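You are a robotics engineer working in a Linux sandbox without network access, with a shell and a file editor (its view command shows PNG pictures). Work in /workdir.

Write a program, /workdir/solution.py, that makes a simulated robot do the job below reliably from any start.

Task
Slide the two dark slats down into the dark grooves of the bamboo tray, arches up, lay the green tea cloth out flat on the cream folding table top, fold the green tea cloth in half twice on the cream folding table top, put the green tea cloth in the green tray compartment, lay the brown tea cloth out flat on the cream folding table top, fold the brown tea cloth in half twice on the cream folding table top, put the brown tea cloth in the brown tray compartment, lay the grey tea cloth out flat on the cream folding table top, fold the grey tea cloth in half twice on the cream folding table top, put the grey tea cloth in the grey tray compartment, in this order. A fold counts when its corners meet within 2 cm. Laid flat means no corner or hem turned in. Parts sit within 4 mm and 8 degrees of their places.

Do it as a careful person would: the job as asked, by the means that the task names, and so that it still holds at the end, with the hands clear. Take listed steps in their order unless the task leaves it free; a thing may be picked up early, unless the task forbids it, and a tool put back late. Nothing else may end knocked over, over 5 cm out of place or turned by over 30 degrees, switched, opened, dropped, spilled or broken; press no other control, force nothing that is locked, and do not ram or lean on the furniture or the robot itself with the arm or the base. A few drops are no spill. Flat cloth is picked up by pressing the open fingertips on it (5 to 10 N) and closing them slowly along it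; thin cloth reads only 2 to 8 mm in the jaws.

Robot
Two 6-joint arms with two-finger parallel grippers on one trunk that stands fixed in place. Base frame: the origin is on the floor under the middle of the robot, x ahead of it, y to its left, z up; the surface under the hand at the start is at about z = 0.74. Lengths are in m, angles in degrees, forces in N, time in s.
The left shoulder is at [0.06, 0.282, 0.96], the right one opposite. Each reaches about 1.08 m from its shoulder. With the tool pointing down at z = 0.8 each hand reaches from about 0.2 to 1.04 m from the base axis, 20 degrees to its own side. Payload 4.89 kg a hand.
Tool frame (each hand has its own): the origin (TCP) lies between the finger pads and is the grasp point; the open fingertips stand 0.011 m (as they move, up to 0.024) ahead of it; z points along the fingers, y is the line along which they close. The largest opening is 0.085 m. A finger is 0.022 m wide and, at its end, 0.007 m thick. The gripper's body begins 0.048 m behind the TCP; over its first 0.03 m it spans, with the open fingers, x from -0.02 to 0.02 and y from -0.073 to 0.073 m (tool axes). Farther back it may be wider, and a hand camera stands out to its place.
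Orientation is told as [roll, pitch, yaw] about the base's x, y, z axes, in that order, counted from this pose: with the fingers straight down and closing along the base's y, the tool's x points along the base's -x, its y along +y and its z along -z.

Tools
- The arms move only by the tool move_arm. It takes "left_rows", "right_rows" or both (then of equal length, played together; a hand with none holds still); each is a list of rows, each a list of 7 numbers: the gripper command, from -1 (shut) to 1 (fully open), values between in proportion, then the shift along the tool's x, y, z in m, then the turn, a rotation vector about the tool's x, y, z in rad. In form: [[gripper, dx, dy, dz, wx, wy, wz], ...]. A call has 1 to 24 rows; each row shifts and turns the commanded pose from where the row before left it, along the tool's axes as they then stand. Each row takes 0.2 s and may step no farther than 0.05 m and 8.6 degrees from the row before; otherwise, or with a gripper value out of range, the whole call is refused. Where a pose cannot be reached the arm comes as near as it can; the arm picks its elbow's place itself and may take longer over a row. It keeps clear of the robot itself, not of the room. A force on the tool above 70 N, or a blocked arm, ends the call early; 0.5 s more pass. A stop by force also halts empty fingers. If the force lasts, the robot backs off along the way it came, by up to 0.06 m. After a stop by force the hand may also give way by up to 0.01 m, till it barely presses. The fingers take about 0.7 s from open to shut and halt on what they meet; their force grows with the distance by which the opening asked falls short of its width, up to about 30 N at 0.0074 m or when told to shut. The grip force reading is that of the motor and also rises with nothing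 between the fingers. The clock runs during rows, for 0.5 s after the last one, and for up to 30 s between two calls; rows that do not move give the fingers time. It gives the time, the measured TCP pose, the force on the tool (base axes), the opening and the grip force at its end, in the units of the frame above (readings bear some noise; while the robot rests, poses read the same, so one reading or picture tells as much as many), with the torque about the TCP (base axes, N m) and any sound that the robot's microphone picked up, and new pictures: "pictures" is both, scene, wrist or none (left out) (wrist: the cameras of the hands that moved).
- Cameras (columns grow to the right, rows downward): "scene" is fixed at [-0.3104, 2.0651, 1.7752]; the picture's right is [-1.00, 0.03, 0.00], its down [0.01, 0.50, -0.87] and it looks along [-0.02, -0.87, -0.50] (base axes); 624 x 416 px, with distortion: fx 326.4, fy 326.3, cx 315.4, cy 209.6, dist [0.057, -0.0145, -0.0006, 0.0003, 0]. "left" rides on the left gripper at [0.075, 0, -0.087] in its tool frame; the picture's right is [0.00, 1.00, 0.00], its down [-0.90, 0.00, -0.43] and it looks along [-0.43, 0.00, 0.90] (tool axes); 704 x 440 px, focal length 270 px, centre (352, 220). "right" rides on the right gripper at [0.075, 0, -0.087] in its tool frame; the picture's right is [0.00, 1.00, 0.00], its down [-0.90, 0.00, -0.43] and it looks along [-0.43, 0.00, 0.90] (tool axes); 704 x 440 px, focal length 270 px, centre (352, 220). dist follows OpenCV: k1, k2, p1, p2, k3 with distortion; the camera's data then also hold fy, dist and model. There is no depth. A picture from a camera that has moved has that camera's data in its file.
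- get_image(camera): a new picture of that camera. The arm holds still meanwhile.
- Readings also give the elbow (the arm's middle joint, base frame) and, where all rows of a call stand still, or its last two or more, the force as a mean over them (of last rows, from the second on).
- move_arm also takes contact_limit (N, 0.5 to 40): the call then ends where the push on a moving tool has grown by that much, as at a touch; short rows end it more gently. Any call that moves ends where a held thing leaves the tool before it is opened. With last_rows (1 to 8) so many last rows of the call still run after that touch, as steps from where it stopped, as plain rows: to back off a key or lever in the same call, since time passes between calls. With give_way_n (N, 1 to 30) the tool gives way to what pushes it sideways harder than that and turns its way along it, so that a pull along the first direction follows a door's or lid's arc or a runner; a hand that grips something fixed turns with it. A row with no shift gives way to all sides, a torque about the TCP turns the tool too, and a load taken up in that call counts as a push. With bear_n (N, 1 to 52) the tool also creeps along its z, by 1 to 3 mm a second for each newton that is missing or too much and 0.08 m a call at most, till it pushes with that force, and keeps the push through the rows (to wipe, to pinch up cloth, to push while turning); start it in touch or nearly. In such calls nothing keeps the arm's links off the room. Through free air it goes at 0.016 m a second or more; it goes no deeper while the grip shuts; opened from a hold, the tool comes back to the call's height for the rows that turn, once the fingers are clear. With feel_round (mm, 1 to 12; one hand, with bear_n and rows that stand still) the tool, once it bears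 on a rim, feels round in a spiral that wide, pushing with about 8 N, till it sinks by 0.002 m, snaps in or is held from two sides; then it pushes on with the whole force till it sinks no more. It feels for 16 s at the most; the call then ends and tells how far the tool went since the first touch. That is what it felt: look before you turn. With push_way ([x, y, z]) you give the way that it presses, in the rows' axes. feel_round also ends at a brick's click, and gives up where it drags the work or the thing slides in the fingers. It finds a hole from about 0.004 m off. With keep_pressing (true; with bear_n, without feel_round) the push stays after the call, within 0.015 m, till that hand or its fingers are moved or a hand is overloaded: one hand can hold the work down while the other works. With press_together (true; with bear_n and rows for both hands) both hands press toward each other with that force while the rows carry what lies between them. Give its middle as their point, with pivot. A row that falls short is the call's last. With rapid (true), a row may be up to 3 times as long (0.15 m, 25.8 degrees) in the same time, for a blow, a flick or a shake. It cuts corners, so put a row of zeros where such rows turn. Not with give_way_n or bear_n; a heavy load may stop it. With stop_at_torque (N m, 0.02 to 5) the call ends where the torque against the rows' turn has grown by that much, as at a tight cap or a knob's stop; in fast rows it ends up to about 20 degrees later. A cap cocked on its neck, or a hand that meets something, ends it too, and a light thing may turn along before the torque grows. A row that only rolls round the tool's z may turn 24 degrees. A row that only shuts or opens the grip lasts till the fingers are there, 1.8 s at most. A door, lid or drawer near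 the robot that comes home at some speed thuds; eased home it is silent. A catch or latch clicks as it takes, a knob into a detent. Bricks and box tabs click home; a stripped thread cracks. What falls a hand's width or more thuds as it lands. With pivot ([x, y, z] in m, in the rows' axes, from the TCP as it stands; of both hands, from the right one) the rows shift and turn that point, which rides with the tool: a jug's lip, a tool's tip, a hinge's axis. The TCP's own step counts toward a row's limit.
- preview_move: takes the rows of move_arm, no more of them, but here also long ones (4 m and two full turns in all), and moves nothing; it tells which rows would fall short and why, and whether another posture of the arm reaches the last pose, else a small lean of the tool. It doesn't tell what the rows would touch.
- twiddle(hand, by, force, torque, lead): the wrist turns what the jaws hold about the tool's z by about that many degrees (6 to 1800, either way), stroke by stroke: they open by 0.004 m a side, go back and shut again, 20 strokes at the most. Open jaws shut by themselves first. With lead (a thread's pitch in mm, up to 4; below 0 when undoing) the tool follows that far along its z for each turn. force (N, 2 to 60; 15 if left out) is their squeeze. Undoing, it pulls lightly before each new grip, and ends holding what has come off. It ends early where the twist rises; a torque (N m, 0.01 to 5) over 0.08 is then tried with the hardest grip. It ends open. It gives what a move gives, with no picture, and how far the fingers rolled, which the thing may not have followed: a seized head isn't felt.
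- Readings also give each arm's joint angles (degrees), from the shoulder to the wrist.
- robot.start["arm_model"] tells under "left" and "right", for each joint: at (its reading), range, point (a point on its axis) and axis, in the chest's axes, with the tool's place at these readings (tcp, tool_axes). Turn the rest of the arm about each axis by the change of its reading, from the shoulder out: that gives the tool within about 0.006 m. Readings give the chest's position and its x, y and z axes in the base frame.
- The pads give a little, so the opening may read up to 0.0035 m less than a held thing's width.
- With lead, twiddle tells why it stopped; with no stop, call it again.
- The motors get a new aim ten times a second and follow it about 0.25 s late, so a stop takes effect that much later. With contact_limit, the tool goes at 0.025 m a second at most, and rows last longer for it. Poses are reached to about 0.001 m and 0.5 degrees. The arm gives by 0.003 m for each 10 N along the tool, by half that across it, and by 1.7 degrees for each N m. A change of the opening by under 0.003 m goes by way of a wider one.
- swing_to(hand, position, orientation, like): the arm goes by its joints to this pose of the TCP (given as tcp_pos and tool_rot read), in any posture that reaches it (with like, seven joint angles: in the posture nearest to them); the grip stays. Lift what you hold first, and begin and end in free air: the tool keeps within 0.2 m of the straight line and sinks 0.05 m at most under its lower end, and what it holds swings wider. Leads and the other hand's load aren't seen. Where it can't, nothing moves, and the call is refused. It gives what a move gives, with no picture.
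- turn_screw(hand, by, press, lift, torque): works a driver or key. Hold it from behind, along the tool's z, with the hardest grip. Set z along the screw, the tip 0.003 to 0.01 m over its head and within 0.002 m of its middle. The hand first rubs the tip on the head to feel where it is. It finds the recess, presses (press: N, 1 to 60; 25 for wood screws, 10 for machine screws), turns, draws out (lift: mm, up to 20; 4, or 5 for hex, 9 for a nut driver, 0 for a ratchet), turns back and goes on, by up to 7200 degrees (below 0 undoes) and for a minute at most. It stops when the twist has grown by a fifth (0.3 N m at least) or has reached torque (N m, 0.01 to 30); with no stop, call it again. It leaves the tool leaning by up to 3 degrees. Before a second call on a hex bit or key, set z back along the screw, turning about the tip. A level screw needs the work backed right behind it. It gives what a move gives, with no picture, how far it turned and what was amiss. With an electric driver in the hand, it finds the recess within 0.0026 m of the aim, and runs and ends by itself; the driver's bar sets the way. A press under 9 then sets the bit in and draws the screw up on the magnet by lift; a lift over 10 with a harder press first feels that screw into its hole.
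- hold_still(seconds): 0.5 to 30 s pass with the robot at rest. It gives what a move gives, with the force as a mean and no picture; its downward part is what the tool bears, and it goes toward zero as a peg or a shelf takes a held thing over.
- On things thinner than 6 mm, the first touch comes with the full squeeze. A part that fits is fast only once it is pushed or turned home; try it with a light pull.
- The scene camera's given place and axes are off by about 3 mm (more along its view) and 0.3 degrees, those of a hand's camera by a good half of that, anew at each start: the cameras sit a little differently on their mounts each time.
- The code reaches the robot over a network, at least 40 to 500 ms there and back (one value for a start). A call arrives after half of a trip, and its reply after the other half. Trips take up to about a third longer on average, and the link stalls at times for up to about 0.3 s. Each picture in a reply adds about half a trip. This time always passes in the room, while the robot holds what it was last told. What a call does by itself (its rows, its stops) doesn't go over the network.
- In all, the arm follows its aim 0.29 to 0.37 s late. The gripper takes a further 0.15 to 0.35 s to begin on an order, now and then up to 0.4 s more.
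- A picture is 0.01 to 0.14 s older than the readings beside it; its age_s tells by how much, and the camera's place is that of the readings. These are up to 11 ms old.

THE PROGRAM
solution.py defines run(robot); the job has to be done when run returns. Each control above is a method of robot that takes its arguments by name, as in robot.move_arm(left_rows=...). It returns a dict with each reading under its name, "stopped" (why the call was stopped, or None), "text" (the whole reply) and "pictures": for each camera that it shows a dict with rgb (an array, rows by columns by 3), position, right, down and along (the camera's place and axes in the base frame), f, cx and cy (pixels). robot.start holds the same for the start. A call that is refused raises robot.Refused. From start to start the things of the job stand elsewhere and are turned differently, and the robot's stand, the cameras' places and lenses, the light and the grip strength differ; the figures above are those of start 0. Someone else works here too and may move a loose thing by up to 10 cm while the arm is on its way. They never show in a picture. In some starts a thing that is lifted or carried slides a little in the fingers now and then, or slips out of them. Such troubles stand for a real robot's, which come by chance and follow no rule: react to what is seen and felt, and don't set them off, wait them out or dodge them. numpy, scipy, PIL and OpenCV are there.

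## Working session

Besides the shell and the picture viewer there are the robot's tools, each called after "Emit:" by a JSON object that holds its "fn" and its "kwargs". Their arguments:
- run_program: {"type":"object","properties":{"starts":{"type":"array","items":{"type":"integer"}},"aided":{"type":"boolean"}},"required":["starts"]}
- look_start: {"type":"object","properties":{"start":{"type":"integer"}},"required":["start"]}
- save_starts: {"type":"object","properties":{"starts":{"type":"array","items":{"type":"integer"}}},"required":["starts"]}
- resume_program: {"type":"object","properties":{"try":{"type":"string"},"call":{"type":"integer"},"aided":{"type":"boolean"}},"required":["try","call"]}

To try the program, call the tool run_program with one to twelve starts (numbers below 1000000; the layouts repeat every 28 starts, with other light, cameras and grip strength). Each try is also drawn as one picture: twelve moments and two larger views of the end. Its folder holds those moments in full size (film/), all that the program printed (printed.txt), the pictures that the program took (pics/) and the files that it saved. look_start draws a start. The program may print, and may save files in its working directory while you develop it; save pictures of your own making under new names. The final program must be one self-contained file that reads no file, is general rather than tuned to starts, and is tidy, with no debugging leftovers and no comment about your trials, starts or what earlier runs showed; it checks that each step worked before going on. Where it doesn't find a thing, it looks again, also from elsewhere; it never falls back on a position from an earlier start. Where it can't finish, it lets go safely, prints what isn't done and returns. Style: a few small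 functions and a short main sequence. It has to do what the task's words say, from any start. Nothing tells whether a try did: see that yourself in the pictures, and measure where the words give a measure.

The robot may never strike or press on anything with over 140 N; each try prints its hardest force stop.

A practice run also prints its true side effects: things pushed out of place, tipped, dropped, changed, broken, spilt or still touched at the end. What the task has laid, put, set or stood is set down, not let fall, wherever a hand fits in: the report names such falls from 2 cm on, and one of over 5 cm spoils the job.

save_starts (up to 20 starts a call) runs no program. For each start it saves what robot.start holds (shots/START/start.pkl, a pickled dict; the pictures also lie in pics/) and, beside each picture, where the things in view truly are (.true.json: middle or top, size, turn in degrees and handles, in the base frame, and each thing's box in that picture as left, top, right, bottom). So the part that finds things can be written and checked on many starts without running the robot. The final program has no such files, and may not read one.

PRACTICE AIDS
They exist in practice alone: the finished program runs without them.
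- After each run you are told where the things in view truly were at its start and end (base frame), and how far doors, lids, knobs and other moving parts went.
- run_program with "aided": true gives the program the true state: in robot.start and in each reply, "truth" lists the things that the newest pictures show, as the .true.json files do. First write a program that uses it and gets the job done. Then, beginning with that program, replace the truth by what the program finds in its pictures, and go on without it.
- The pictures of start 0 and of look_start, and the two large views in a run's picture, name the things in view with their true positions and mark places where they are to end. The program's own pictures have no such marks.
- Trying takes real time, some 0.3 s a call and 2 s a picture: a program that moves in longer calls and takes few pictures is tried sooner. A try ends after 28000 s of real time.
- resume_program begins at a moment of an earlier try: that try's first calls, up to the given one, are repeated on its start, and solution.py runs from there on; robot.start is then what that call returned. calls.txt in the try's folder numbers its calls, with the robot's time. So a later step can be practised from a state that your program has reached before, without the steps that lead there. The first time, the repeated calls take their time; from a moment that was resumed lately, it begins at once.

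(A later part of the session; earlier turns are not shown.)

```bash
cd /workdir; cat dev/p4_cloth.py; cat dev/dbg.py; cat faketest.py
```

```text
# ---------------------------------------------------------------- handling cloth

PINCH = 0.035                       # the opening with which cloth is pinched up
INSET = 0.007                       # of the fingertips from its edge
HOLDING = 0.0012                    # the least opening with cloth in the jaws
HANG = 0.36                         # the height at which a cloth held by a corner is off the table
ALLOWANCE = 3500                    # s for the whole job
RANDOM = np.random.default_rng(0)


def clear_of(box, height, hand, p, gap):
    middles, radii = balls(hand, p, gap)
    aside = np.linalg.norm(np.maximum(0, np.abs(box.local(middles[:, :2])) - box.size / 2), axis=1)
    above = middles[:, 2] - TABLE_Z
    return np.all((np.hypot(aside, np.maximum(0, above - height)) > radii + 0.002) & (above > radii - 0.004))


def tilted(xy, yaw, tilt):
    """The pose in which both fingertips touch the table at xy, leaning that far along their width."""
    edge = 0.011 * np.sign(tilt) * min(1, abs(tilt) / 10)
    return pose(xy + edge * np.cos(np.radians(tilt)) * heading(yaw), edge * np.sin(np.radians(tilt)), yaw,
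                tilt * heading(yaw))


def table_pose(scene, hand, xy, yaw):
    """The most upright pose with that yaw whose two fingertips touch the table at xy, or None."""
    outward = np.sign(heading(yaw) @ (xy - SHOULDER[hand][:2]))
    for tilt in outward * np.arange(0, 40, 3):
        p = tilted(xy, yaw, tilt)
        if reaches(hand, raised(p, 0.01)):
            return p if all(clear_of(box, 0.04, hand, p, PINCH + 0.006) for box in (scene.basket, scene.shelf)) else None


def table_poses(scene, hand, place, ridge):
    """(cost, pose) for each way round in which the hand can pinch up a ridge of nearly that bearing."""
    found = []
    for yaw in wrap(ridge, 180) + np.array([-180, 0, 180]):
        options = [(np.inf, None)]
        for turn in sorted(range(-60, 61, 10), key=abs):
            p = table_pose(scene, hand, place(yaw + turn), yaw + turn) if abs(turn) / 2 < options[-1][0] else None
            if p is not None and abs(turn) / 2 + np.hypot(*p[4:]) < options[-1][0]:
                options.append((abs(turn) / 2 + np.hypot(*p[4:]), p))
        found += options[1:][-1:]
    return found


def tip_poses(scene, hand, cloth, tip, ridge):
    return table_poses(scene, hand, lambda yaw: cloth.pinch_place(tip.xy, yaw + 90, PINCH, INSET), ridge)


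def holding(arms, hands):
    return [hand for hand in hands if arms.width(hand) > HOLDING]


def press(arms, gaps, slides, force):
    """Keeps the fingertips pressed on the table while they open or shut and slide by these steps."""
    paths = {hand: [arms.aim[hand] + np.r_[step, 0, 0.1 * (k % 2), 0, 0] for k, step in enumerate(steps)]
             for hand, steps in slides.items()}
    arms.play(paths, dict.fromkeys(paths, gaps), bear_n=force)


def approach(arms, goals, gap):
    arms.travel(goals, dict.fromkeys(goals, gap), clear=0.07)
    arms.move({hand: [raised(p, 0.025), raised(p, 0.004)] for hand, p in goals.items()}, step=0.03)


def give(goals, hand):
    """The way in which a closing hand yields towards the other one, so that the cloth between them isn't stretched."""
    line = unit(np.mean([p[:2] for p in goals.values()], 0) - goals[hand][:2])
    return line * abs(line @ heading(goals[hand][3] + 90))


def nip(arms, yields, gap, force):
    """Presses the open fingertips down, closes them slowly and lifts a little; each hand yields by a share of its stroke."""
    gaps = np.r_[[gap] * 4, np.linspace(gap, 0, int(gap / 0.004)), 0, 0]
    press(arms, gaps, {hand: np.outer(gap - np.r_[gap, gap, gaps[:-2]], way) for hand, way in yields.items()}, force)
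    arms.move({hand: [raised(arms.aim[hand], 0.025)] for hand in yields}, rest=1)
    log('pinch', {h: round(arms.width(h) * 1000, 1) for h in yields})  #dbg


def pinch(arms, goals, inward=None, gap=PINCH, force=7):
    """Pinches the cloth up at these poses, if need be again and farther inward; gives the hands that then hold it."""
    approach(arms, goals, gap)
    empty = list(goals)
    for retry in range(3):
        if retry:
            arms.play({hand: [arms.aim[hand]] * 3 for hand in empty}, dict.fromkeys(empty, gap))
            deeper = {hand: 0.004 * retry * heading(inward[hand]) if inward else (0, 0) for hand in empty}
            arms.move({hand: [shifted(goals[hand], deeper[hand], height) for height in (0.02, 0.004)] for hand in empty})
        nip(arms, {hand: 0.3 * give(goals, hand) for hand in empty}, gap, force + 1.5 * retry)
        empty = [hand for hand in goals if arms.width(hand) <= HOLDING]
        if not empty:
            break
    return holding(arms, goals)


def pinch_top(arms, hand, goal, inward, gap=PINCH, force=7):
    """Pinches up the uppermost layer, more lightly and farther inward if others come along; True if cloth is held."""
    for retry in range(3):
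        goals = {hand: shifted(goal, 0.005 * retry * heading(inward))}
        if not pinch(arms, goals, {hand: inward}, gap, force) or arms.width(hand) < 0.003 or retry == 2:
            return bool(holding(arms, [hand]))
        arms.move({hand: [raised(goals[hand], 0.006)]}, step=0.01)
        smooth_out(arms, [hand], gap)
        gap, force = min(gap - 0.003, 0.029), 4


def lay_path(end, way, length, run=0.):
    """The slope along which hanging cloth is lowered, so that it trails behind the hand and is dragged by run."""
    slope = [(length + 0.025 + run, length + 0.02), (length - 0.01 + 0.3 * run, length - 0.02),
             (0.48 * length, 0.52 * length), (0.025, 0.04), (-0.004, 0.018), (0, 0.004)]
    return [shifted(end, -back * way, height) for back, height in slope]


def lay(arms, paths):
    if any(np.linalg.norm(in_reach(hand, path[0])[:3] - arms.aim[hand][:3]) > 0.03 for hand, path in paths.items()):
        if not arms.move({hand: path[:1] for hand, path in paths.items()}):
            return False
    return arms.move(paths, step=0.03)


def let_go(arms, hands, gap=0.035):
    arms.play({hand: [raised(arms.aim[hand], 0.002)] * 4 for hand in hands}, dict.fromkeys(hands, gap))


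def smooth_out(arms, hands, gap=PINCH + 0.008):
    """Opens the fingers along the cloth, which spreads what they had pinched up."""
    gaps = np.r_[0, 0, 0, np.linspace(0, gap, 7)[1:], gap, gap]
    held = {hand: arms.aim[hand] for hand in hands}
    press(arms, gaps, {hand: np.outer(np.r_[0, 0, gaps[:-2]] / -2, give(held, hand)) for hand in hands}, 2.5)


def hang(arms, scene, hand, inward=None):
    """Lifts the cloth till it hangs free from that hand; gives the path for laying it out towards the front."""
    here, way = arms.aim[hand], scene.spot.angle + 75
    end = pose(scene.spot.place(0.04, 0.1), 0.002, here[3] if inward is None else here[3] + way + 180 - inward)
    azimuth = arm_plane(hand, end)[0]
    end[3] = azimuth + wrap(end[3] - azimuth)
    path = lay_path(end, heading(way), HANG - 0.04)
    path[0] = raised(path[0], 0.04)
    arms.move({hand: [pose(here, HANG, here[3], here[4:]), path[0]]})
    return path


def drag(arms, hand, path):
    """Lays the hanging cloth out along the path; gives a list with the held corner's place and score."""
    laid = lay(arms, {hand: path})
    let_go(arms, [hand])
    return [(path[-1], 1.)] if laid else []


def put_down(arms, scene):
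    """Lowers whatever the hands still hold on to the free part of the table."""
    hands = [hand for hand in holding(arms, SHOULDER) if arms.gap[hand] == 0]
    if len(hands) == 1:
        arms.travel({hand: scene.park[hand] for hand in SHOULDER if hand not in hands})
        return drag(arms, hands[0], hang(arms, scene, hands[0]))
    if hands:
        ends = laid_poses(scene, arms.aim, 0)
        swing(arms, {hand: raised(p, 0.15) for hand, p in ends.items()}, 0.02)
        arms.move({hand: [raised(p, 0.012)] for hand, p in ends.items()})
        let_go(arms, hands)
    return []


def laid_poses(scene, held, sense):
    """Where the two hands end if they lay the cloth down towards the table's front (1) or its back (-1)."""
    span, turn = dist(*held.values()), scene.spot.angle - wrap(bearing(held['left'] - held['right']) - 90) - 90
    return {hand: pose(scene.spot.place(along - 0.085, sense * (SIDE / 2 - 0.02)), 0.001, held[hand][3] + turn)
            for hand, along in (('right', 0), ('left', span))}


def swing(arms, ends, height):
    """Takes the two hands up and over to their poses, keeping the distance between them."""
    held = dict(arms.aim)
    span, angle = dist(*held.values()), bearing(held['left'] - held['right'])
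    turn = wrap(bearing(ends['left'] - ends['right']) - angle)
    ways = {hand: [raised(p, height)] for hand, p in held.items()}
    for share in np.linspace(0.25, 1, 4):
        right, left = (ways[hand][0] + share * (ends[hand] - ways[hand][0]) for hand in ('right', 'left'))
        left[:2] = right[:2] + span * heading(angle + share * turn)
        ways['right'].append(right)
        ways['left'].append(left)
    return arms.move(ways)


def over_edge(scene, path):
    """The path with a start from which the cloth's lower hem is drawn over the table's front edge."""
    out = scene.table.size[1] / 2 + 0.035 - scene.table.local(path[-1][:2])[1]
    way = scene.table.axes[1]
    return [shifted(path[-1], back * way, height) for back, height in
            ((out, SIDE), (out, SIDE - 0.11), (0.13, 0.11))] + path[-3:]


def spread(arms, scene, sense):
    """With the cloth in both hands: lifts it, pulls its upper edge taut and lays it down."""
    way, along = sense * scene.spot.axes[1], scene.spot.axes[0]
    ends = laid_poses(scene, arms.aim, sense)
    log('sense', sense, [round(wrap(p[3] - scene.spot.angle, 180)) for p in ends.values()])  #dbg
    if not swing(arms, {hand: shifted(end, -0.24 * way, SIDE + 0.01) for hand, end in ends.items()}, 0.16):
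        return None
    span = dist(*arms.aim.values())
    if (arms.force('right') - arms.force('left'))[:2] @ along < 4:
        arms.move({'left': [shifted(arms.aim['left'], (0.33 - span) * along)], 'right': [arms.aim['right']]},
                  step=0.005, contact_limit=2.5)
    if len(holding(arms, SHOULDER)) < 2:
        return None
    span = dist(arms.where('left'), arms.where('right')) - 0.008
    log('span', span)  #dbg
    ends['left'][:2] = ends['right'][:2] + span * along
    paths = {hand: lay_path(end, way, SIDE - 0.02, 0.06) for hand, end in ends.items()}
    if sense < 0 and span < SIDE - 0.01:
        paths = {hand: over_edge(scene, path) for hand, path in paths.items()}
    if not lay(arms, paths):
        return None
    smooth_out(arms, ends)
    return ends


def look_at_cloth(arms, scene, xy=None, height=0.46, hand='left'):
    xy = scene.spot.place(0.025, -0.03) if xy is None else xy
    for _ in range(2):
        plan = look(arms, hand, xy, height, scene.park[hand][3], 0.3, others=scene.park)
        free = (scene.table.holds(plan.xy, -0.004) & (scene.basket.local(plan.xy)[..., 0] < -BASKET[0] / 2 - 0.004)
                & (scene.shelf.local(plan.xy)[..., 0] > scene.shelf.size[0] / 2 + 0.004))
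        cloth = Cloth(plan, plan.dyed(scene.colour) & free & ~plan.tint('blue'))
        pickle.dump({k: vars(getattr(scene, k)) for k in ('table', 'basket', 'spot', 'shelf')} | {'colour': scene.colour}, open(plan.name + '.scene', 'wb'))  #dbg
        draw(plan.name, cloth); log(plan.name, 'area', cloth.area / SIDE ** 2)  #dbg
        if cloth.outline is None or plan.seen[grown(cloth.mask, 4)].all():
            break
        xy, height = box_round(cloth.outline, 0).centre + 0.02 * scene.spot.axes[0], 0.52
    return cloth


def is_caught(arms, scene, hand):
    """Whether the cloth shows at the same open fingertip from two different places."""
    other, share = 'left' if hand == 'right' else 'right', 1.
    for aside in (0.15, -0.15):
        goal = pose(scene.spot.place(0.18 if hand == 'left' else -0.17, aside - 0.05), HANG, scene.park[hand][3])
        arms.travel({hand: goal, other: scene.park[other]}, {hand: OPEN})
        here, pic = arms.where(hand), arms.picture(hand)
        plan = Plan(pic, hidden(pic, arms, hand), here, 0.08, here[2] - TABLE_Z + 0.005)
        keep('caught', pic=pic)  #dbg
        cells = plan.dyed(scene.colour) & plan.tint(scene.colour)
        tips = [here[:2] + side * 0.046 * heading(here[3] + 90) for side in (1, -1)]
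        share = np.minimum(share, [cells[np.linalg.norm(plan.xy - tip, axis=2) < 0.02].mean() for tip in tips])
    log('caught?', hand, share)  #dbg
    return share.max() > 0.12


def free_fingers(arms, scene):
    """Where the cloth has caught on a finger: lays it down, holds it with the other hand and draws that finger up."""
    goals = {'right': tilted(scene.spot.place(-0.02, -0.06), scene.spot.angle + 90, 0),
             'left': tilted(scene.spot.place(-0.02, 0.06), scene.spot.angle - 90, 9)}
    for hand, other, side in (('left', 'right', 1), ('right', 'left', -1)):
        if is_caught(arms, scene, hand):
            log('CAUGHT', hand)  #dbg
            arms.grip([hand], 0.01)
            lay(arms, {hand: lay_path(raised(goals[hand], 0.01), side * scene.spot.axes[1], 0.25)})
            pinch(arms, {other: goals[other]}, gap=0.045, force=10)
            arms.move({hand: [raised(goals[hand], HANG)]}, step=0.025)
            put_down(arms, scene)


def pair_worth(cloth, a, b):
    """How sure it is that these two points are neighbouring corners of the cloth."""
    span, (low, high) = dist(a.xy, b.xy), sorted((a.score, b.score))
    hem = np.clip(2 - cloth.bow(a, b) / 0.012, 0, 1) * np.clip((span - 0.7 * SIDE) / (0.2 * SIDE), 0, 1)
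    return (low + (0.5 + hem) * high) * (0.15 < span < SIDE + 0.02)


def hem_points(cloth, corner):
    """Points on the two hems that meet in the tip farthest from that corner, a hand's width from the tip if possible."""
    far = cloth.point(np.argmax(np.linalg.norm(cloth.outline - corner.xy, axis=1)))
    found = [far]
    for way in (1, -1):
        points = [cloth.point((far.index + way * k) % len(cloth.outline)) for k in range(5, 200, 5)]
        straight = list(takewhile(lambda point: cloth.bow(far, point) < 0.008 and dist(point.xy, far.xy) < 0.14, points))
        found += straight[-5:-4]
    return sorted(found, key=lambda point: -dist(point.xy, far.xy))


def pair_poses(scene, cloth, a, b):
    """The two tips by hand, the poses for pinching them up and the sense in which the cloth is then laid; or None."""
    tips = dict(zip(('right', 'left'), (a, b) if (b.xy - a.xy) @ heading(scene.spot.angle + 45) > 0 else (b, a)))
    across = heading(bearing(tips['left'].xy - tips['right'].xy) - 90)
    sense = np.sign((cloth.plan.xy[cloth.mask].mean(0) - tips['right'].xy) @ across)
    options = []
    for ridge in bearing(across) + np.array([0, 90]):
        for (cost, right), (more, left) in product(*(tip_poses(scene, hand, cloth, tip, ridge) for hand, tip in tips.items())):
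            goals = {'right': right, 'left': left}
            ends = laid_poses(scene, goals, sense)
< truncated lines 295-332 >
...ne.park['left']})
                if not pinch_top(arms, hand, goal, tip.inward):
                    return []
                return [(place, tip.score) for place, _ in drag(arms, hand, hang(arms, scene, hand, tip.inward))]
    return None


def lift_by_two(arms, scene, tips, goals, sense):
    """Lifts the cloth by two tips and lays it down again; gives where they then lie, each with its score."""
    log('pair', [(round(float(t.score), 2), round(t.angle)) for t in tips.values()], sense)  #dbg
    ends = len(pinch(arms, goals, {hand: tip.inward for hand, tip in tips.items()})) == 2 and spread(arms, scene, sense)
    return [(ends[hand], tips[hand].score) for hand in ends] if ends else put_down(arms, scene)


def edge_poses(scene, places):
    """Poses at these two places, with the fingers closing across the line between them and the cameras outward."""
    angle = bearing(places['left'] - places['right'])
    goals = {hand: table_pose(scene, hand, xy, angle - 180 * (hand == 'left')) for hand, xy in places.items()}
    return None if any(p is None for p in goals.values()) else goals


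def rub(arms, goals, ways, force=3):
    """Presses the shut fingertips lightly on the cloth at these poses and draws it along by these ways."""
    approach(arms, goals, 0.)
    press(arms, 0., {hand: np.outer(np.r_[0, 0, 0, np.linspace(0, 1, 7)], way) for hand, way in ways.items()}, force)


def pull_straight(arms, scene, cloth, sense):
    """Draws the cloth along by the corners that lie opposite its laid edge, which unrolls what is turned under."""
    box, corners = cloth.corners(scene.spot.angle)
    pair = (corners[3], corners[2]) if sense > 0 else (corners[0], corners[1])
    goals = edge_poses(scene, {hand: tip.xy + 0.022 * heading(tip.inward) for hand, tip in zip(('right', 'left'), pair)})
    if goals:
        draw(cloth.plan.name, cloth, list(goals.values())); log('pull')  #dbg
        rub(arms, goals, {'right': [-0.003, -sense * 0.04] @ box.axes, 'left': [0.003, -sense * 0.04] @ box.axes})


def stroke_corner(arms, scene, cloth, k):
    """Holds the cloth down in the middle and strokes outward over that corner, to open what is puckered or turned over."""
    middle, out = cloth.plan.xy[cloth.mask].mean(0), heading(box_round(cloth.outline, scene.spot.angle).angle + 135 - 90 * k)
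    hand, other = ('left', 'right') if k in (1, 2) else ('right', 'left')
    reach = ((cloth.outline - middle) @ out).max()
    flap = np.clip(0.72 * SIDE - reach, 0.019, 0.04)
    places = {hand: middle + (reach - flap) * out, other: middle - 0.085 * out}
    goals = {side: table_pose(scene, side, xy, scene.park[side][3]) for side, xy in places.items()}
    if all(p is not None for p in goals.values()) and room_between(goals, 0.) > 0:
        draw(cloth.plan.name, cloth, list(goals.values())); log('stroke', k)  #dbg
        rub(arms, goals, {hand: (2 * flap + 0.016) * out, other: 0 * out}, 1.8)


def bad_corners(cloth, angle, slack=0.):
    """The numbers of the corners that are turned in or crumpled, the worst first."""
    box, corners = cloth.corners(angle)
    middle = cloth.plan.xy[cloth.mask].mean(0)
    bad = [k for k, tip in enumerate(corners) if dist(tip.xy, middle) < (0.625 if tip.angle < 106 + 6 * slack else 0.665) * SIDE
           or cloth.corner_fit(tip.xy, tip.inward)[0] < 0.85 - 0.2 * slack]
    return sorted(bad, key=lambda k: dist(corners[k].xy, middle))


def is_flat(cloth, angle, slack):
    box, corners = cloth.corners(angle)
    sides = [dist(corners[k].xy, corners[k - 1].xy) for k in range(4)]
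    log('flat?', np.array(sides), np.array([c.angle for c in corners]).round(), box.size, box.angle)  #dbg
    return (cloth.area > (0.945 - 0.015 * slack) * SIDE ** 2 and min(sides) > SIDE - 0.018 - 0.002 * slack
            and not bad_corners(cloth, angle, slack))


def rate_tips(scene, cloth, laid, is_stuck):
    """The tips to choose from, with those just laid marked; where a corner stays bad, the four corners favour it."""
    tips = cloth.corners(scene.spot.angle)[1] if is_stuck else cloth.sharp_points()
    if is_stuck:
        log('STUCK')  #dbg
        bad = bad_corners(cloth, scene.spot.angle, 1)
        for k, tip in enumerate(tips):
            tip.score, tip.inward = RANDOM.uniform(0.6, 1) + (k in bad), bearing(cloth.outline.mean(0) - tip.xy)
    for place, score in laid:
        tip = min(tips, key=lambda tip: dist(tip.xy, place))
        if dist(tip.xy, place) < 0.06:
            tip.held, tip.score = True, max(tip.score, 0.6 * score)
    return tips


def spare_time(arms, scene):
    """The time left for doing things over, with enough kept back for the cloths that are still to be put away."""
    return ALLOWANCE - arms.reply['time_s'] - 300 * (len(COLOURS) - COLOURS.index(scene.colour))


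def smoothed(arms, scene, laid, sense, slack):
    """Looks at the cloth just laid and smooths it if it is nearly flat; gives what is then seen and where its laid points are."""
    cloth, angle = look_at_cloth(arms, scene), scene.spot.angle
    if sense and cloth.area > 0.82 * SIDE ** 2 and not is_flat(cloth, angle, slack):
        pull_straight(arms, scene, cloth, sense)
        laid = [(shifted(place, -sense * 0.03 * scene.spot.axes[1]), score) for place, score in laid]
        cloth = look_at_cloth(arms, scene)
    bad = slack == 1 and cloth.area > 0.9 * SIDE ** 2 and bad_corners(cloth, angle, slack)
    if bad and RANDOM.random() < 0.5:
        stroke_corner(arms, scene, cloth, bad[0])
        cloth = look_at_cloth(arms, scene)
    return cloth, laid


def flatten(arms, scene, laid):
    """Lifts and lays the cloth by ever better points till it lies flat; gives what is then seen of it, or None if it is lost."""
    tries, close_calls, sense = 0, 0, 0
    while arms.reply['time_s'] < ALLOWANCE:
        slack = min(1, 0.3 + close_calls / 3)
        cloth, laid = smoothed(arms, scene, laid, sense, slack)
        if cloth.outline is None or laid is None:
            return None
        share = cloth.area / SIDE ** 2
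        scene.is_neat = is_flat(cloth, scene.spot.angle, slack)
        if scene.is_neat or (share > 0.9 and spare_time(arms, scene) < 0):
            return cloth
        check_time(arms)  #dbg
        close_calls += share > 0.9
        is_stuck = share > 0.85 and close_calls > 2 and RANDOM.random() < 0.6
        tips = rate_tips(scene, cloth, laid, is_stuck)
        tries = 0 if share > 0.75 else tries + 1 + (share < 0.5 and len(laid) == 2)
        choice = tries <= 3 and choose_pair(scene, cloth, tips, len(laid) == 1)
        if choice:
            draw(cloth.plan.name, cloth, list(choice[1].values()), tips)  #dbg
            sense = -1 if is_stuck else choice[2]
            laid = lift_by_two(arms, scene, *choice[:2], sense)
            sense *= len(laid) == 2
        else:
            laid, tries, sense = lift_by_one(arms, scene, cloth, tips), 0, 0
        if not laid:
            free_fingers(arms, scene)
    raise Trouble(f'the {scene.colour} cloth does not come to lie flat')
import os, re, sys, time, pickle
np.set_printoptions(precision=3, suppress=True, linewidth=200)
_LOG = [None, 0]
def START(): return int(re.search(r'start(\d+)', os.getcwd()).group(1))
def log(*a):
    if _LOG[0] is None: _LOG[0] = open('log.txt', 'w', buffering=1)
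    print(*[round(float(x), 3) if isinstance(x, (float, np.floating)) else x for x in a], file=_LOG[0])
def log_call(s, paths, rows, t0, s0):
    s.calls += 1
    m = f"  #{s.calls} t{s.reply['time_s']:.0f} n{len(list(rows.values())[0])} {s.reply['time_s']-s0:.1f}/{time.time()-t0:.0f}s"
    for h in paths:
        w = s.where(h); e = np.round((w[:3] - s.aim[h][:3]) * 1000).astype(int)
        m += f" {h[0].upper()} {w[0]:.3f} {w[1]:.3f} h{w[2]-TABLE_Z:.3f} y{w[3]:.0f} l{np.hypot(*w[4:]):.0f}" + (f" e{e}" if abs(e).max() > 2 else '') + f" w{s.width(h)*1000:.1f}"
        if np.linalg.norm(s.force(h)) > 2: m += f" F{s.force(h)}"
    n = len(next(iter(paths.values())))
    room = min(room_between({h: paths[h][k] if h in paths else s.aim[h] for h in SHOULDER}, 0.04) for k in range(n))
    if room < 0.0: m += f' ROOM {room:.3f}'
    if s.reply['stopped']: m += ' STOP ' + s.reply['stopped'][11:100]
    log(m)
def keep(tag, **data):
    _LOG[1] += 1
    for v in data.values():
        if isinstance(v, dict) and 'rgb' in v: pass
    pickle.dump(data, open(f'k{_LOG[1]:03d}_{tag}.pkl', 'wb'))
    return f'k{_LOG[1]:03d}_{tag}'
def draw(name, cloth, marks=(), corners=()):
    pl = cloth.plan; im = pl.rgb * (205 / np.percentile(pl.rgb[pl.seen], 88)); im[~pl.seen] *= 0.6
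    im = np.ascontiguousarray(np.clip(im, 0, 255).astype(np.uint8)[..., ::-1])
    P = lambda xy: tuple(int(v) for v in np.round((np.array(xy)[:2] - pl.origin) / pl.cell))
    if cloth.outline is not None:
        for p in cloth.outline[::4]: im[P(p)[1], P(p)[0]] = (0, 255, 255)
    for c in corners:
        col = (0, 0, 255) if c.score > 0.45 else (255, 0, 0)
        cv2.putText(im, f'{min(c.score,.99):.2f}'[1:], P(c.xy + 0.022 * unit(c.xy - cloth.outline.mean(0)) + [-0.014, 0.005]), 0, 0.55, col, 2)
    for m in marks:
        if len(m) == 6:
            c = m[:2] - 0.011 * unit(m[4:]) * min(1, np.hypot(*m[4:]) / 10)
            for sg in (1, -1): q = c + sg * (PINCH / 2 + 0.0035) * heading(m[3] + 90); cv2.line(im, P(q - 0.011 * heading(m[3])), P(q + 0.011 * heading(m[3])), (255, 0, 255), 2)
        else: cv2.circle(im, P(m), 4, (255, 0, 255), 2)
    cv2.imwrite(name + '.jpg', im)
def truth(reply, name): return [x for x in reply['truth'] if x['name'] == name]
TAUT, FORCE = True, 10
def side_photo(arms, scene, sq):
    if sq.outline is None: return
    box = box_round(sq.outline, 45)
    if box.size.max() > 0.18: return
    p = pose(box.place(box.size[0] / 2 - 0.03, -0.025), 0.05, box.angle - 180, -45 * box.axes[0])
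    arms.travel({'left': p}, {'left': OPEN}, clear=0.09); arms.move({'left': [p]}, rest=1); log(keep('end', pic=arms.picture('left'), box=vars(box)))
    arms.travel({'left': scene.park['left']})
    p = pose(box.place(0.02, -box.size[1] / 2 + 0.03), 0.05, box.angle + 90, 45 * box.axes[1])
    arms.travel({'right': p}, {'right': OPEN}, clear=0.09); arms.move({'right': [p]}, rest=1); log(keep('side', pic=arms.picture('right'), box=vars(box)))
CAP = 1e9
class Cap(Exception): pass
def check_time(arms):
    if arms.reply['time_s'] > CAP: raise Cap()
import sys; sys.path.insert(0,'/workdir')
import fake, solution as S, numpy as np, cv2, os, re
st=int(sys.argv[1])
R=fake.Fake(st); T=R.start['truth']
tr=[t for t in T if 'tray' in t['name']]
bk=[t for t in T if t['name']=='brown tea cloth'][0]
ty=[t for t in T if t['name'].endswith('tray')][0]
tray=S.Box(ty.get('centre',ty.get('top')),45,S.TRAY)
W={'basket':S.Box(bk.get('centre',bk.get('top')),45,S.BASKET),'cloth':None,'sc':None,'n':0,'in':[]}
h=.1225
SH={'kite':[(-.045,-.21),(-.1,-.11),(.045,.12),(.07,-.16)],'tri':[(-h,-h),(-h,h),(h,-h)],'near':[(-h,-h),(-h,h),(.07,h),(h,.07),(h,-h)],'flat':[(-h,-h),(-h,h),(h,h),(h,-h)],
    'half':[(-h+.01,-.02),(-h+.01,.105),(h+.01,.105),(h+.01,-.02)],'quarter':[(-.04,-.02),(-.04,.1),(0.08,.1),(0.08,-.02)]}
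COL={'green':(42,62,48),'brown':(72,49,41),'grey':(74,78,87)}
front=W['basket'].place(0,0.28)
def pic(p):
    im=np.full((440,704,3),50,np.uint8)
    q=lambda B,pts,z:[S.project(p,np.array([[*B.place(*x),z] for x in pts])).astype(np.int32)]
    rect=lambda a,b,u=0,v=0:[(u-a,v-b),(u-a,v+b),(u+a,v+b),(u+a,v-b)]
    F=S.Box(front,45,(1,1))
    for u in np.arange(-.6,.6,.05):
        for v in np.arange(-.665,0,.05):
            if (np.array([*F.place(u,v),.74])-p['position'])@p['along']>0.1: cv2.fillPoly(im,q(F,rect(.026,.025,u,v),.74),(160,160,160))
    if (np.array([*tray.centre,.74])-p['position'])@p['along']>0.15:
        cv2.fillPoly(im,q(tray,rect(.091,.251),.747),(170,140,87))
        for v,c in((.165,'green'),(0,'brown'),(-.165,'grey')):
            cv2.fillPoly(im,q(tray,rect(.0725,.0675,0,v),.747),COL[c])
            if c in W['in']:
                cv2.fillPoly(im,q(tray,rect(.061,.061,0,v),.747),tuple(1.3*x for x in COL[c]))
                for k in(-.012,.04): cv2.fillPoly(im,q(tray,rect(.002,.06,k,v),.747),(150,150,150))
    B=W['basket']; cv2.fillPoly(im,q(B,rect(.0775,.26),.775),(62,85,112))
    for v,c in((.17,'green'),(0,'brown'),(-.17,'grey')):
        if c not in W['in'] and not (W['cloth'] and W['sc'].colour==c): cv2.fillPoly(im,q(B,rect(.06,.06,0,v),.76),COL[c])
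    if W['cloth']:
        B=W['sc'].spot; m=cv2.fillPoly(np.zeros((440,704),np.uint8),q(B,SH[W['cloth']],.742),1); c=np.zeros_like(im); c[:]=COL[W['sc'].colour]
        c0=np.mean(SH['quarter'],0)
        for r in ([rect(.125,.002,0,v) for v in np.linspace(-.104,.104,5)] if W['cloth']!='quarter' else [rect(.1,.002,c0[0],c0[1]+v) if c0[1]>0.06 else rect(.002,.1,c0[0]+v,c0[1]) for v in(-.012,.04)]): cv2.fillPoly(c,q(B,r,.742),(150,150,150))
        im[m>0]=c[m>0]
    return im
R.pic=pic
def after(name,f):
    g=getattr(S,name)
    def w(*a,**k):
        r=g(*a,**k); W['sc']=a[1] if hasattr(a[1],'spot') else W['sc']; f(*a); return r
    setattr(S,name,w)
g0=S.find_basket
def fb(A,sc,xy):
    if sc.basket: W['basket']=sc.basket
    return g0(A,sc,xy)
S.find_basket=fb
after('fetch',lambda *a:W.update(cloth='kite'))
after('lift_by_one',lambda *a:W.update(cloth='kite'))
after('lift_by_two',lambda *a:W.update(cloth={'kite':'tri','tri':'near','near':'flat','flat':'flat'}[W['cloth']]))
HALF=SH['half']
def ld(A,*a):
    W['cloth']={'flat':'half','half':'quarter'}[W['cloth']]; SH['half']=HALF
def se(A,sc,*a):
    SH['half']=[sc.spot.local(sc.edge.place(*p)) for p in((0,-.062),(0,.062),(.222,.062),(.222,-.062))]
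after('slide_to_edge',se)
after('release_fold',ld)
lg=S.let_go
def lg2(A,hands,*a):
    if W['cloth']=='quarter' and W['sc'].tray.holds(A.aim['right'][:2]): W.update(cloth=None); W['in'].append(W['sc'].colour)
    return lg(A,hands,*a)
S.let_go=lg2
after('fold_first',lambda *a:0)
after('open_out',lambda *a:(W.update(cloth='kite'),a[1].colour in W['in'] and W['in'].remove(a[1].colour)))
f2=S.look_at_square
def las(A,sc,xy,angle):
    SH['quarter']=[sc.spot.local(xy)+p for p in((-.06,-.06),(-.06,.06),(.06,.06),(.06,-.06))]; return f2(A,sc,xy,angle)
S.look_at_square=las
S.seat_slats=lambda *a:None
w0=R.move_arm
def mv(**k):
    r=w0(**k)
    if W['cloth'] in ('quarter','half') and r['right_width']<0.003: r['right_width']=0.003
    return r
R.move_arm=mv
if len(sys.argv)>2:
    ic=S.is_caught; S.is_caught=lambda *a: ic(*a) or True
    ff=S.fold_first
    def f1(A,sc,c): S.free_fingers(A,sc); return ff(A,sc,c)
    S.fold_first=f1
if os.environ.get('REDO'):
    ap=S.approved; cnt=[0]
    def ap2(A,sc,c,a):
        cnt[0]+=1; return ap(A,sc,c,0.05 if cnt[0] in(1,3,6,7) else a)
    S.approved=ap2
    sm=S.smoothed
    def sm2(A,sc,*a):
        c,l=sm(A,sc,*a)
        if W['cloth']=='flat' and not cnt[0]:
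            for k in range(4): S.stroke_corner(A,sc,c,k); S.look_at_cloth(A,sc)
        return c,l
    S.smoothed=sm2
S.run(R)
```

```bash
cd /workdir; cat dev/p0_motion.py dev/p2_scene.py dev/p3_clothsee.py
```

```text
from contextlib import suppress
from functools import partial
from itertools import combinations, product, takewhile

import cv2
import numpy as np
from scipy import ndimage, optimize
from scipy.spatial.transform import Rotation

TABLE_Z = 0.74
UP = np.array([0., 0., 1.])
SHOULDER = {'left': np.array([0.06, 0.42, 0.96]), 'right': np.array([0.06, -0.42, 0.96])}
HAND_DOWN = np.diag([-1., 1., -1.])
TIP = 0.024                         # shut fingertips ahead of the TCP
OPEN = 0.085
ARM_SPAN = 0.805                    # shoulder to wrist, short of a straight elbow


class Trouble(Exception):
    """A step cannot be finished."""


# ---------------------------------------------------------------- geometry
# A pose is [x, y, z, yaw, lean x, lean y]: the place of the shut fingertips, the turn
# of the hand about the vertical and the lean of the fingers from it, in degrees.

def heading(degrees):
    return np.array([np.cos(np.radians(degrees)), np.sin(np.radians(degrees))])


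def bearing(v):
    return np.degrees(np.arctan2(v[1], v[0]))


def wrap(degrees, period=360):
    return (degrees + period / 2) % period - period / 2


def unit(v):
    return v / max(np.linalg.norm(v), 1e-9)


def dist(a, b):
    return np.linalg.norm(np.asarray(a)[:2] - np.asarray(b)[:2])


def pose(xy, height, yaw, lean=(0, 0)):
    return np.array([xy[0], xy[1], TABLE_Z + height, yaw, lean[0], lean[1]], float)


def raised(p, by):
    return p + [0, 0, by, 0, 0, 0]


def shifted(p, by, height=0.):
    return p + np.r_[by, height, 0, 0, 0]


def axes(p):
    lean, turn = (cv2.Rodrigues(np.radians(v))[0] for v in ([p[5], -p[4], 0.], [0., 0., p[3]]))
    return lean @ turn @ HAND_DOWN


def as_pose(place, turn, yaw):
    """The pose for a rotation of the hand from pointing straight down, with its yaw counted nearest to the given one."""
    z = -turn.apply(UP)
    lean = unit(z[:2]) * np.degrees(np.arccos(np.clip(-z[2], -1, 1)))
    about_z = (Rotation.from_rotvec([-lean[1], lean[0], 0], degrees=True) * turn).as_rotvec(degrees=True)[2]
    return np.r_[place, yaw + wrap(about_z - yaw), lean]


def leaning(p, by):
    """The pose swung about its fingertips, so that the fingers lean by that much more."""
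    turn = Rotation.from_rotvec([by[1], -by[0], 0], degrees=True) * Rotation.from_matrix(axes(p) @ HAND_DOWN)
    return as_pose(p[:3], turn, p[3])


def tcp(p):
    return p[:3] - TIP * axes(p)[:, 2]


def wrist(hand, p):
    """The direction of the arm's plane, and the place of the wrist's first joint."""
    z = axes(p)[:, 2]
    middle = p[:3] - (0.242 + TIP) * z
    way = middle - SHOULDER[hand]
    offset = np.degrees(np.arcsin(min(1, 0.134 / np.hypot(*way[:2]))))
    azimuth = bearing(way) + (offset if hand == 'left' else -offset)
    out = np.append(heading(azimuth), 0)
    return azimuth, middle - 0.1 * unit(out * -z[2] + UP * (z @ out))


def arm_plane(hand, p):
    """The direction of the arm's plane, and the wrist's distance from the shoulder in it."""
    azimuth, joint = wrist(hand, p)
    joint = joint - SHOULDER[hand]
    return azimuth, np.hypot(joint[:2] @ heading(azimuth), joint[2])


def balls(hand, p, gap):
    """Middles and radii of balls that cover the hand, its camera and its wrist."""
    finger = [(gap / 2 + 0.003, -0.012, 0.012), (gap / 2 + 0.005, -0.032, 0.014), (gap / 2 + 0.012, -0.055, 0.02),
              (0.04, -0.09, 0.03)]
    local = np.array([(0, side * y, z, radius) for side in (1, -1) for y, z, radius in finger]
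                     + [(0.075, 0, -0.115, 0.038), (0, 0, -0.13, 0.05), (0, 0, -0.19, 0.05), (0, 0, -0.26, 0.055)])
    return np.vstack([p[:3] + local[:, :3] @ axes(p).T, wrist(hand, p)[1]]), np.append(local[:, 3], 0.055)


def room_between(poses, gap):
    (a, ra), (b, rb) = (balls(hand, poses[hand], gap) for hand in SHOULDER)
    return (np.linalg.norm(a[:, None] - b, axis=2) - ra[:, None] - rb).min()


def reaches(hand, p):
    azimuth, span = arm_plane(hand, p)
    return span <= ARM_SPAN + 1e-3 and abs(p[3] - azimuth) < 172


def in_reach(hand, p):
    """The pose with the fingers leaning outward as far as the arm needs to get there."""
    p = np.array(p, float)
    out = unit(p[:2] - SHOULDER[hand][:2])
    while arm_plane(hand, p)[1] > ARM_SPAN:
        if p[4:] @ out < (45 if p[2] < TABLE_Z + 0.05 else 55):
            p[4:] += out
        else:
            p[:2] -= 0.002 * out
    azimuth = arm_plane(hand, p)[0]
    p[3] = np.clip(p[3], azimuth - 171, azimuth + 171)
    return p


# ---------------------------------------------------------------- arms

class Arms:
    """Turns poses into rows of move_arm and keeps the newest readings."""

    def __init__(self, robot):
        self.robot, self.reply = robot, robot.start
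        self.aim = {hand: np.zeros(6) for hand in SHOULDER}
        self.aim = {hand: self.where(hand) for hand in SHOULDER}
        self.gap = {hand: self.width(hand) if self.width(hand) > 0.012 else 0. for hand in SHOULDER}
        self.calls = 0  #dbg

    def where(self, hand):
        turn = Rotation.from_euler('xyz', self.reply[hand + '_tool_rot'], degrees=True)
        return as_pose(self.reply[hand + '_tcp_pos'] - TIP * turn.apply(UP), turn, self.aim[hand][3])

    def force(self, hand):
        return np.array(self.reply[hand + '_ft_force'])

    def width(self, hand):
        return self.reply[hand + '_width']

    def picture(self, hand):
        self.calls += 1  #dbg
        reply = self.robot.get_image(camera=hand); self.truth = reply.get('truth'); return reply['pictures'][hand]  #dbg
        return self.robot.get_image(camera=hand)['pictures'][hand]

    def play(self, paths, gaps=None, rest=0, **options):
        """Runs one pose a row for each hand; gaps are the openings, one or one a row. False if stopped."""
        paths = {hand: list(path) + [path[-1]] * rest for hand, path in paths.items()}
        count = len(next(iter(paths.values())))
        gaps = {hand: np.broadcast_to((gaps or {}).get(hand, self.gap[hand]), count) for hand in paths}
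        for first in range(0, count, 24):
            rows = {}
            for hand, path in paths.items():
                rows[hand + '_rows'] = []
                for p, gap in zip(path[first:first + 24], gaps[hand][first:]):
                    was = axes(self.aim[hand]).T
                    row = np.r_[np.clip(2 * gap / OPEN - 1, -1, 1), was @ (tcp(p) - tcp(self.aim[hand])),
                                Rotation.from_matrix(was @ axes(p)).as_rotvec()]
                    rows[hand + '_rows'].append(row.tolist())
                    self.aim[hand], self.gap[hand] = np.array(p), gap
            t0, s0 = time.time(), self.reply['time_s']  #dbg
            self.reply = self.robot.move_arm(**rows, **options)
            log_call(self, paths, rows, t0, s0)  #dbg
            off = {hand: np.linalg.norm(self.where(hand)[:3] - self.aim[hand][:3]) for hand in paths}
            failed = self.reply['stopped'] or (max(off.values()) > 0.02 and 'bear_n' not in options)
            for hand in paths:
                settled = rest and first + 24 >= count and np.linalg.norm(self.force(hand)) < 2.5
                if failed or 'bear_n' in options or (settled and off[hand] > 0.002):
                    self.aim[hand] = self.where(hand)
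            if failed:
                return False
        return True

    def move(self, ways, gaps=None, step=0.045, turn=8., **options):
        """Takes each hand through its list of poses, both in step."""
        paths = {hand: [self.aim[hand]] for hand in ways}
        for goals in zip(*ways.values()):
            ends = {hand: (paths[hand][-1], in_reach(hand, goal)) for hand, goal in zip(ways, goals)}
            count = max(int(max(np.linalg.norm(tcp(b) - tcp(a)) / step, np.linalg.norm(b[3:] - a[3:]) / turn)) + 1
                        for a, b in ends.values())
            for hand, (a, b) in ends.items():
                paths[hand] += [in_reach(hand, a + (b - a) * k / count) for k in range(1, count + 1)]
        limit = (0.14, 24) if options.get('rapid') else (0.048, 8.3)
        rows = {hand: [] for hand in ways}
        for k in range(1, len(next(iter(paths.values())))):
            parts = max(int(max(np.linalg.norm(tcp(p[k]) - tcp(p[k - 1])) / limit[0],
                                np.linalg.norm(p[k][3:] - p[k - 1][3:]) / limit[1])) + 1 for p in paths.values())
            for hand, p in paths.items():
                rows[hand] += list(np.linspace(p[k - 1], p[k], parts + 1)[1:])
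        return self.play(rows, gaps, **options)

    def travel(self, goals, gaps=None, clear=0.11):
        """Brings empty hands to their poses, over everything that stands on the table."""
        ways = {}
        for hand, goal in goals.items():
            here = self.aim[hand]
            ways[hand] = [raised(p, max(0, TABLE_Z + clear - p[2])) for p in (here, goal)]
        for _ in range(2):
            if any(self.aim[hand][2] < TABLE_Z + clear - 0.005 for hand in goals):
                self.move({hand: way[:1] for hand, way in ways.items()})
            if self.move({hand: way[1:] for hand, way in ways.items()}, gaps, step=0.07, turn=17, rapid=True, rest=2):
                return True
        return False

    def settle(self, hand, goal):
        """Goes to the pose and trims away the error that long moves gather."""
        for _ in range(4):
            if not self.move({hand: [goal]}, step=0.03, rest=1):
                return False
            self.aim[hand] = self.where(hand)
            if dist(self.aim[hand], goal) < 0.0005:
                break
        return True

    def grip(self, hands, gap):
        self.play({hand: [self.aim[hand]] for hand in hands}, {hand: gap for hand in hands})


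# ---------------------------------------------------------------- the basket

BASKET = (0.155, 0.52)
RIM = 0.035                         # its height


def plan_work(scene):
    """Picks the places to fold at, on the table and at its front edge, and the basket's two places: near and aside."""
    table, tray = scene.table, scene.tray
    wall, front = table.local(tray.centre)[0] + tray.size[0] / 2, table.size[1] / 2
    scene.spot = Box(table.place(wall + 0.06 + SIDE / 2, front - 0.07 - SIDE / 2), table.angle, (SIDE, SIDE))
    scene.near, scene.aside = (Box(table.place(wall + gap + BASKET[0] / 2, front - 0.02 - BASKET[1] / 2), table.angle, BASKET)
                               for gap in (0.055, 0.44))
    clear = (0.595 - table.place(0, front)[0]) / table.axes[0, 0]           # here the leaning wrists stay off the shoulders
    scene.edge = Box(table.place(max(wall + 0.195, clear), front), table.angle - 90, (0, 0))
    scene.shelf = Box(table.place(wall - 0.1, 0), table.angle, (0.2, table.size[1]))
    scene.park = {'left': pose(scene.spot.place(0.2, 0.17), 0.22, table.angle - 180),
                  'right': pose(scene.spot.place(-0.3, -0.08), 0.13, table.angle)}


def find_basket(arms, scene, xy):
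    """Looks at the basket from above, and again from over its middle if it lies elsewhere."""
    for _ in range(4):
        plan = look(arms, 'left', xy, 0.46, scene.table.angle - 180, 0.36, RIM, 0.0015,
                    {'right': scene.park['right']} if arms.gap['right'] else None)
        blue = cluster(plan.tint('blue') & scene.table.holds(plan.xy, 0.03), 40)
        if blue.any():
            basket = box_round(plan.xy[blue], scene.table.angle)
            log(plan.name, 'basket', scene.table.local(basket.centre), basket.angle, basket.size)  #dbg
            if np.allclose(basket.size, BASKET, atol=0.02) and dist(basket.centre, xy) < 0.06:
                scene.basket = basket
                return plan
            xy = basket.centre
    raise Trouble('the basket is not to be seen')


def slide_basket(arms, scene, goal, side, along):
    """Takes the basket by its left (1) or right (-1) wall and slides it over the table to that box."""
    there = lambda: dist(scene.basket.centre, goal.centre) < 0.02 and abs(scene.basket.angle - goal.angle) < 4
    if arms.gap['right']:
        arms.travel({'right': scene.park['right']})
    for _ in range(4):
        if not there():
            grips = [pose(box.place(side * (BASKET[0] / 2 - 0.002), along), RIM - 0.016, box.angle - 90)
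                     for box in (scene.basket, goal)]
            arms.travel({'left': grips[0]}, {'left': 0.02})
            if arms.move({'left': [raised(grips[0], 0.03), grips[0]]}, step=0.03):
                arms.grip(['left'], 0)
                if holding(arms, ['left']):
                    arms.move({'left': grips[1:]}, step=0.025, turn=2)
                    scene.basket = goal
                arms.grip(['left'], 0.02)
        plan = find_basket(arms, scene, scene.basket.centre)
        if there():
            return plan
    raise Trouble('the basket cannot be slid')


def corner_pose(scene, tip):
    """The right hand's pose for pinching up that corner inside the basket, or None."""
    basket = scene.basket
    inward = np.sign(basket.axes @ heading(tip.inward))
    place = basket.local(tip.xy) + inward * (0.014, 0.024)
    if abs(place[1]) < BASKET[1] / 2 - 0.045:
        xy = basket.place(np.clip(place[0], -0.052, 0.052), place[1])
        return next((p for p in (raised(tilted(xy, basket.angle, tilt), 0.004) for tilt in range(0, 20, 3))
                     if reaches('right', p)), None)


def take_from_basket(arms, scene):
    """Pinches up the cloth by its plainest corner; gives the bearing from that corner into the cloth, or None."""
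    whole = slide_basket(arms, scene, scene.near, -1, 0.13)
    cells = heap_cells(scene, whole)
    if not cells.any():
        return None
    xy = whole.xy[cells].mean(0)
    close = look(arms, 'right', xy, 0.3, scene.basket.angle, 0.2, 0.005, others={'left': scene.park['left']})
    cloths = [Cloth(plan, heap_cells(scene, plan)) for plan in (close, Plan(whole.pic, whole.covered, xy, 0.2, 0.005))]
    tips = [tip for cloth in cloths if cloth.outline is not None for tip in cloth.sharp_points()]
    for tip in sorted(tips, key=lambda tip: 0.1 * scene.misses * RANDOM.normal() - tip.score):
        goal = corner_pose(scene, tip)
        if goal is not None:
            draw(close.name, cloths[0], [goal], tips); log(close.name, 'fetch', scene.colour, tip.score, scene.basket.local(tip.xy))  #dbg
            return tip.inward if pinch(arms, {'right': goal}, gap=0.03) else None


def heap_cells(scene, plan):
    cells = blob(plan.tint(scene.colour) & scene.basket.holds(plan.xy, -0.004), round(0.008 / plan.cell), 2)
    return cells & (cells.sum() * plan.cell ** 2 > 0.003)


def take_stray(arms, scene):
    """Looks over the tray and the table for the cloth and pinches it up where no wall is near; False if it isn't seen."""
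    tray = scene.tray
    for place in ((0.05, scene.places[scene.colour]), (0.25, 0.1), (0.2, -0.15)):
        plan = look(arms, 'right', tray.place(*place), 0.4, tray.angle, 0.35, FLOOR, others={'left': scene.park['left']})
        local, patch = tray.local(plan.xy), Box(tray.place(0, scene.places[scene.colour]), tray.angle, PAD)
        cells = plan.dyed(scene.colour) & plan.tint(scene.colour) & scene.table.holds(plan.xy, -0.004)
        cells &= ~patch.holds(plan.xy, 0.004) | grown(stripes(plan) & patch.holds(plan.xy, -0.006), 25)
        depth = ndimage.distance_transform_edt(blob(cells, 5, 4))
        free = ~tray.holds(plan.xy, 0.028) | (np.abs(local[..., 0]) < 0.055) & (np.abs(wrap(local[..., 1], PITCH)) < 0.05)
        free &= ~scene.basket.holds(plan.xy, 0.028) & (np.linalg.norm(plan.xy - SHOULDER['right'][:2], axis=2) < 0.95)
        if (depth * free).max() > 12:
            xy = plan.xy.reshape(-1, 2)[np.argmax(depth * free)]
            goal = in_reach('right', pose(xy, 0.004 + FLOOR * tray.holds(xy), bearing(xy - SHOULDER['right'][:2])))
            log(plan.name, 'stray', tray.local(xy))  #dbg
            pinch(arms, {'right': goal})
            return True
    return False


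def fetch(arms, scene):
    """Lifts the cloth out of the basket, or from where it has got to, and draws it out on the cleared table."""
    for scene.misses in range(6):
        is_new, scene.is_new = scene.is_new, False
        if is_new or heap_cells(scene, find_basket(arms, scene, scene.basket.centre)).any():
            inward = take_from_basket(arms, scene)
        else:
            slide_basket(arms, scene, scene.aside, -1, 0.13)
            inward = None
            free_fingers(arms, scene)
            if not take_stray(arms, scene):
                return []
        if holding(arms, ['right']) and not arms.gap['right']:
            path = hang(arms, scene, 'right', inward)
            if holding(arms, ['right']):
                slide_basket(arms, scene, scene.aside, -1, 0.13)
                return drag(arms, 'right', path)
    raise Trouble(f'the {scene.colour} cloth cannot be picked up')


# ---------------------------------------------------------------- seeing cloth

SIDE = 0.245                        # of a tea cloth
STRIPE = 0.0175                     # from a hem to the stripe along it


def grain(lines):
    """A complex number: its size, up to 1, tells how parallel the lines are; its angle is twice the bearing across them."""
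    down, right = np.gradient(cv2.GaussianBlur(lines * 1., (0, 0), 2))
    slope = right + 1j * down
    return (slope ** 2).sum() / max(1e-9, (abs(slope) ** 2).sum())


class Tip:
    """A point of a cloth's outline; score tells how much it looks like a corner of the cloth itself."""

    def __init__(self, index, xy, inward, angle):
        self.index, self.xy, self.inward, self.angle = index, xy, inward, angle
        self.score, self.held = 0., False


class Cloth:
    """What one picture shows of a cloth, given the cells that have its colour."""

    def __init__(self, plan, cells):
        self.plan, self.mask = plan, ndimage.binary_fill_holes(blob(cells, 7, 2))
        self.area = self.mask.sum() * plan.cell ** 2
        self.outline = plan.outline(self.mask) if self.area > 0.002 else None
        self.depth = cv2.distanceTransform(self.mask.astype(np.uint8), cv2.DIST_L2, 5) * plan.cell
        if self.outline is not None:
            ridges = cv2.morphologyEx(-plan.dark, cv2.MORPH_TOPHAT, disc(7))
            self.stripes = np.clip(ridges / max(0.1, np.percentile(ridges[self.mask], 95)) * 2 - 0.4, 0, 1)

    def corner_fit(self, xy, inward):
        """How well the picture of a corner, with its stripe, fits near that place and bearing."""
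        run = np.arange(0.006, 0.043, 0.004)
        beside = lambda *offsets: np.array([[(a, b) for a in run] for b in offsets])
        edges = [np.concatenate([beside(b), beside(b)[..., ::-1]]) for b in (0.004, -0.004)]
        shifts = np.stack(np.meshgrid(*[np.arange(-0.004, 0.0041, 0.002)] * 2), -1).reshape(-1, 1, 1, 2)
        best = (0, inward)
        for handed, turn, spread in product((1, -1), range(-15, 16, 5), (39, 45, 51)):
            frame = np.array([heading(inward + turn - spread * handed), heading(inward + turn + spread * handed)])
            read = lambda layer, lines: self.plan.at(layer, xy + shifts + lines @ frame)
            inside, outside = (read(self.depth, lines).clip(0, 0.001).mean((1, 2)) * 1000 for lines in edges)
            stripe = read(self.stripes, beside(STRIPE - 0.002, STRIPE + 0.002)).max(1).mean(1)
            plain = 1 - read(self.stripes, beside(0.006, STRIPE + 0.011, STRIPE + 0.02)).mean((1, 2))
            best = max(best, ((inside ** 3 * (1 - outside) ** 2 * stripe ** 2 * plain ** 3).max(), inward + turn))
        return best

    def point(self, index):
        back, ahead = (self.outline[(index + k) % len(self.outline)] - self.outline[index] for k in (-18, 18))
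        angle = (bearing(ahead) - bearing(back)) % 360
        return Tip(index, self.outline[index], bearing(back) + angle / 2, angle)

    def sharp_points(self):
        points = [self.point(k) for k in range(len(self.outline))]
        angles = np.array([point.angle + 1e-6 * point.index for point in points])
        tips = [points[k] for k in np.flatnonzero(angles == ndimage.minimum_filter1d(angles, 31, mode='wrap'))
                if angles[k] < 135]
        for tip in tips:
            tip.score, tip.inward = self.corner_fit(tip.xy, tip.inward)
        return tips

    def corners(self, angle):
        """The box round the cloth, and the points of the outline that lie farthest into its corners, in turn."""
        box = box_round(self.outline, angle)
        return box, [self.point(np.argmax(self.outline @ heading(box.angle + turn))) for turn in (135, 45, -45, -135)]

    def arc(self, a, b):
        """The shorter stretch of the outline between two of its points."""
        low, high = sorted((a.index, b.index))
        return min(self.outline[low:high + 1], np.vstack([self.outline[high:], self.outline[:low + 1]]), key=len)

    def bow(self, a, b):
        """How far the outline strays from the straight line between two of its points."""
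        return np.abs((self.arc(a, b) - a.xy) @ heading(bearing(b.xy - a.xy) + 90)).max()

    def pinch_place(self, xy, across, gap, inset):
        """The place nearest to xy at which both open fingertips, closing along across, stand on cloth."""
        places = xy + np.stack(np.meshgrid(*[np.arange(-0.05, 0.051, 0.0015)] * 2), -1).reshape(-1, 2)
        reach = (gap / 2 + 0.0035) * heading(across)
        depth = np.minimum(*(self.plan.at(self.depth, places + side * reach) for side in (1, -1)))
        return places[np.argmin(np.linalg.norm(places - xy, axis=1) + 20 * np.maximum(0, inset - depth))]
```

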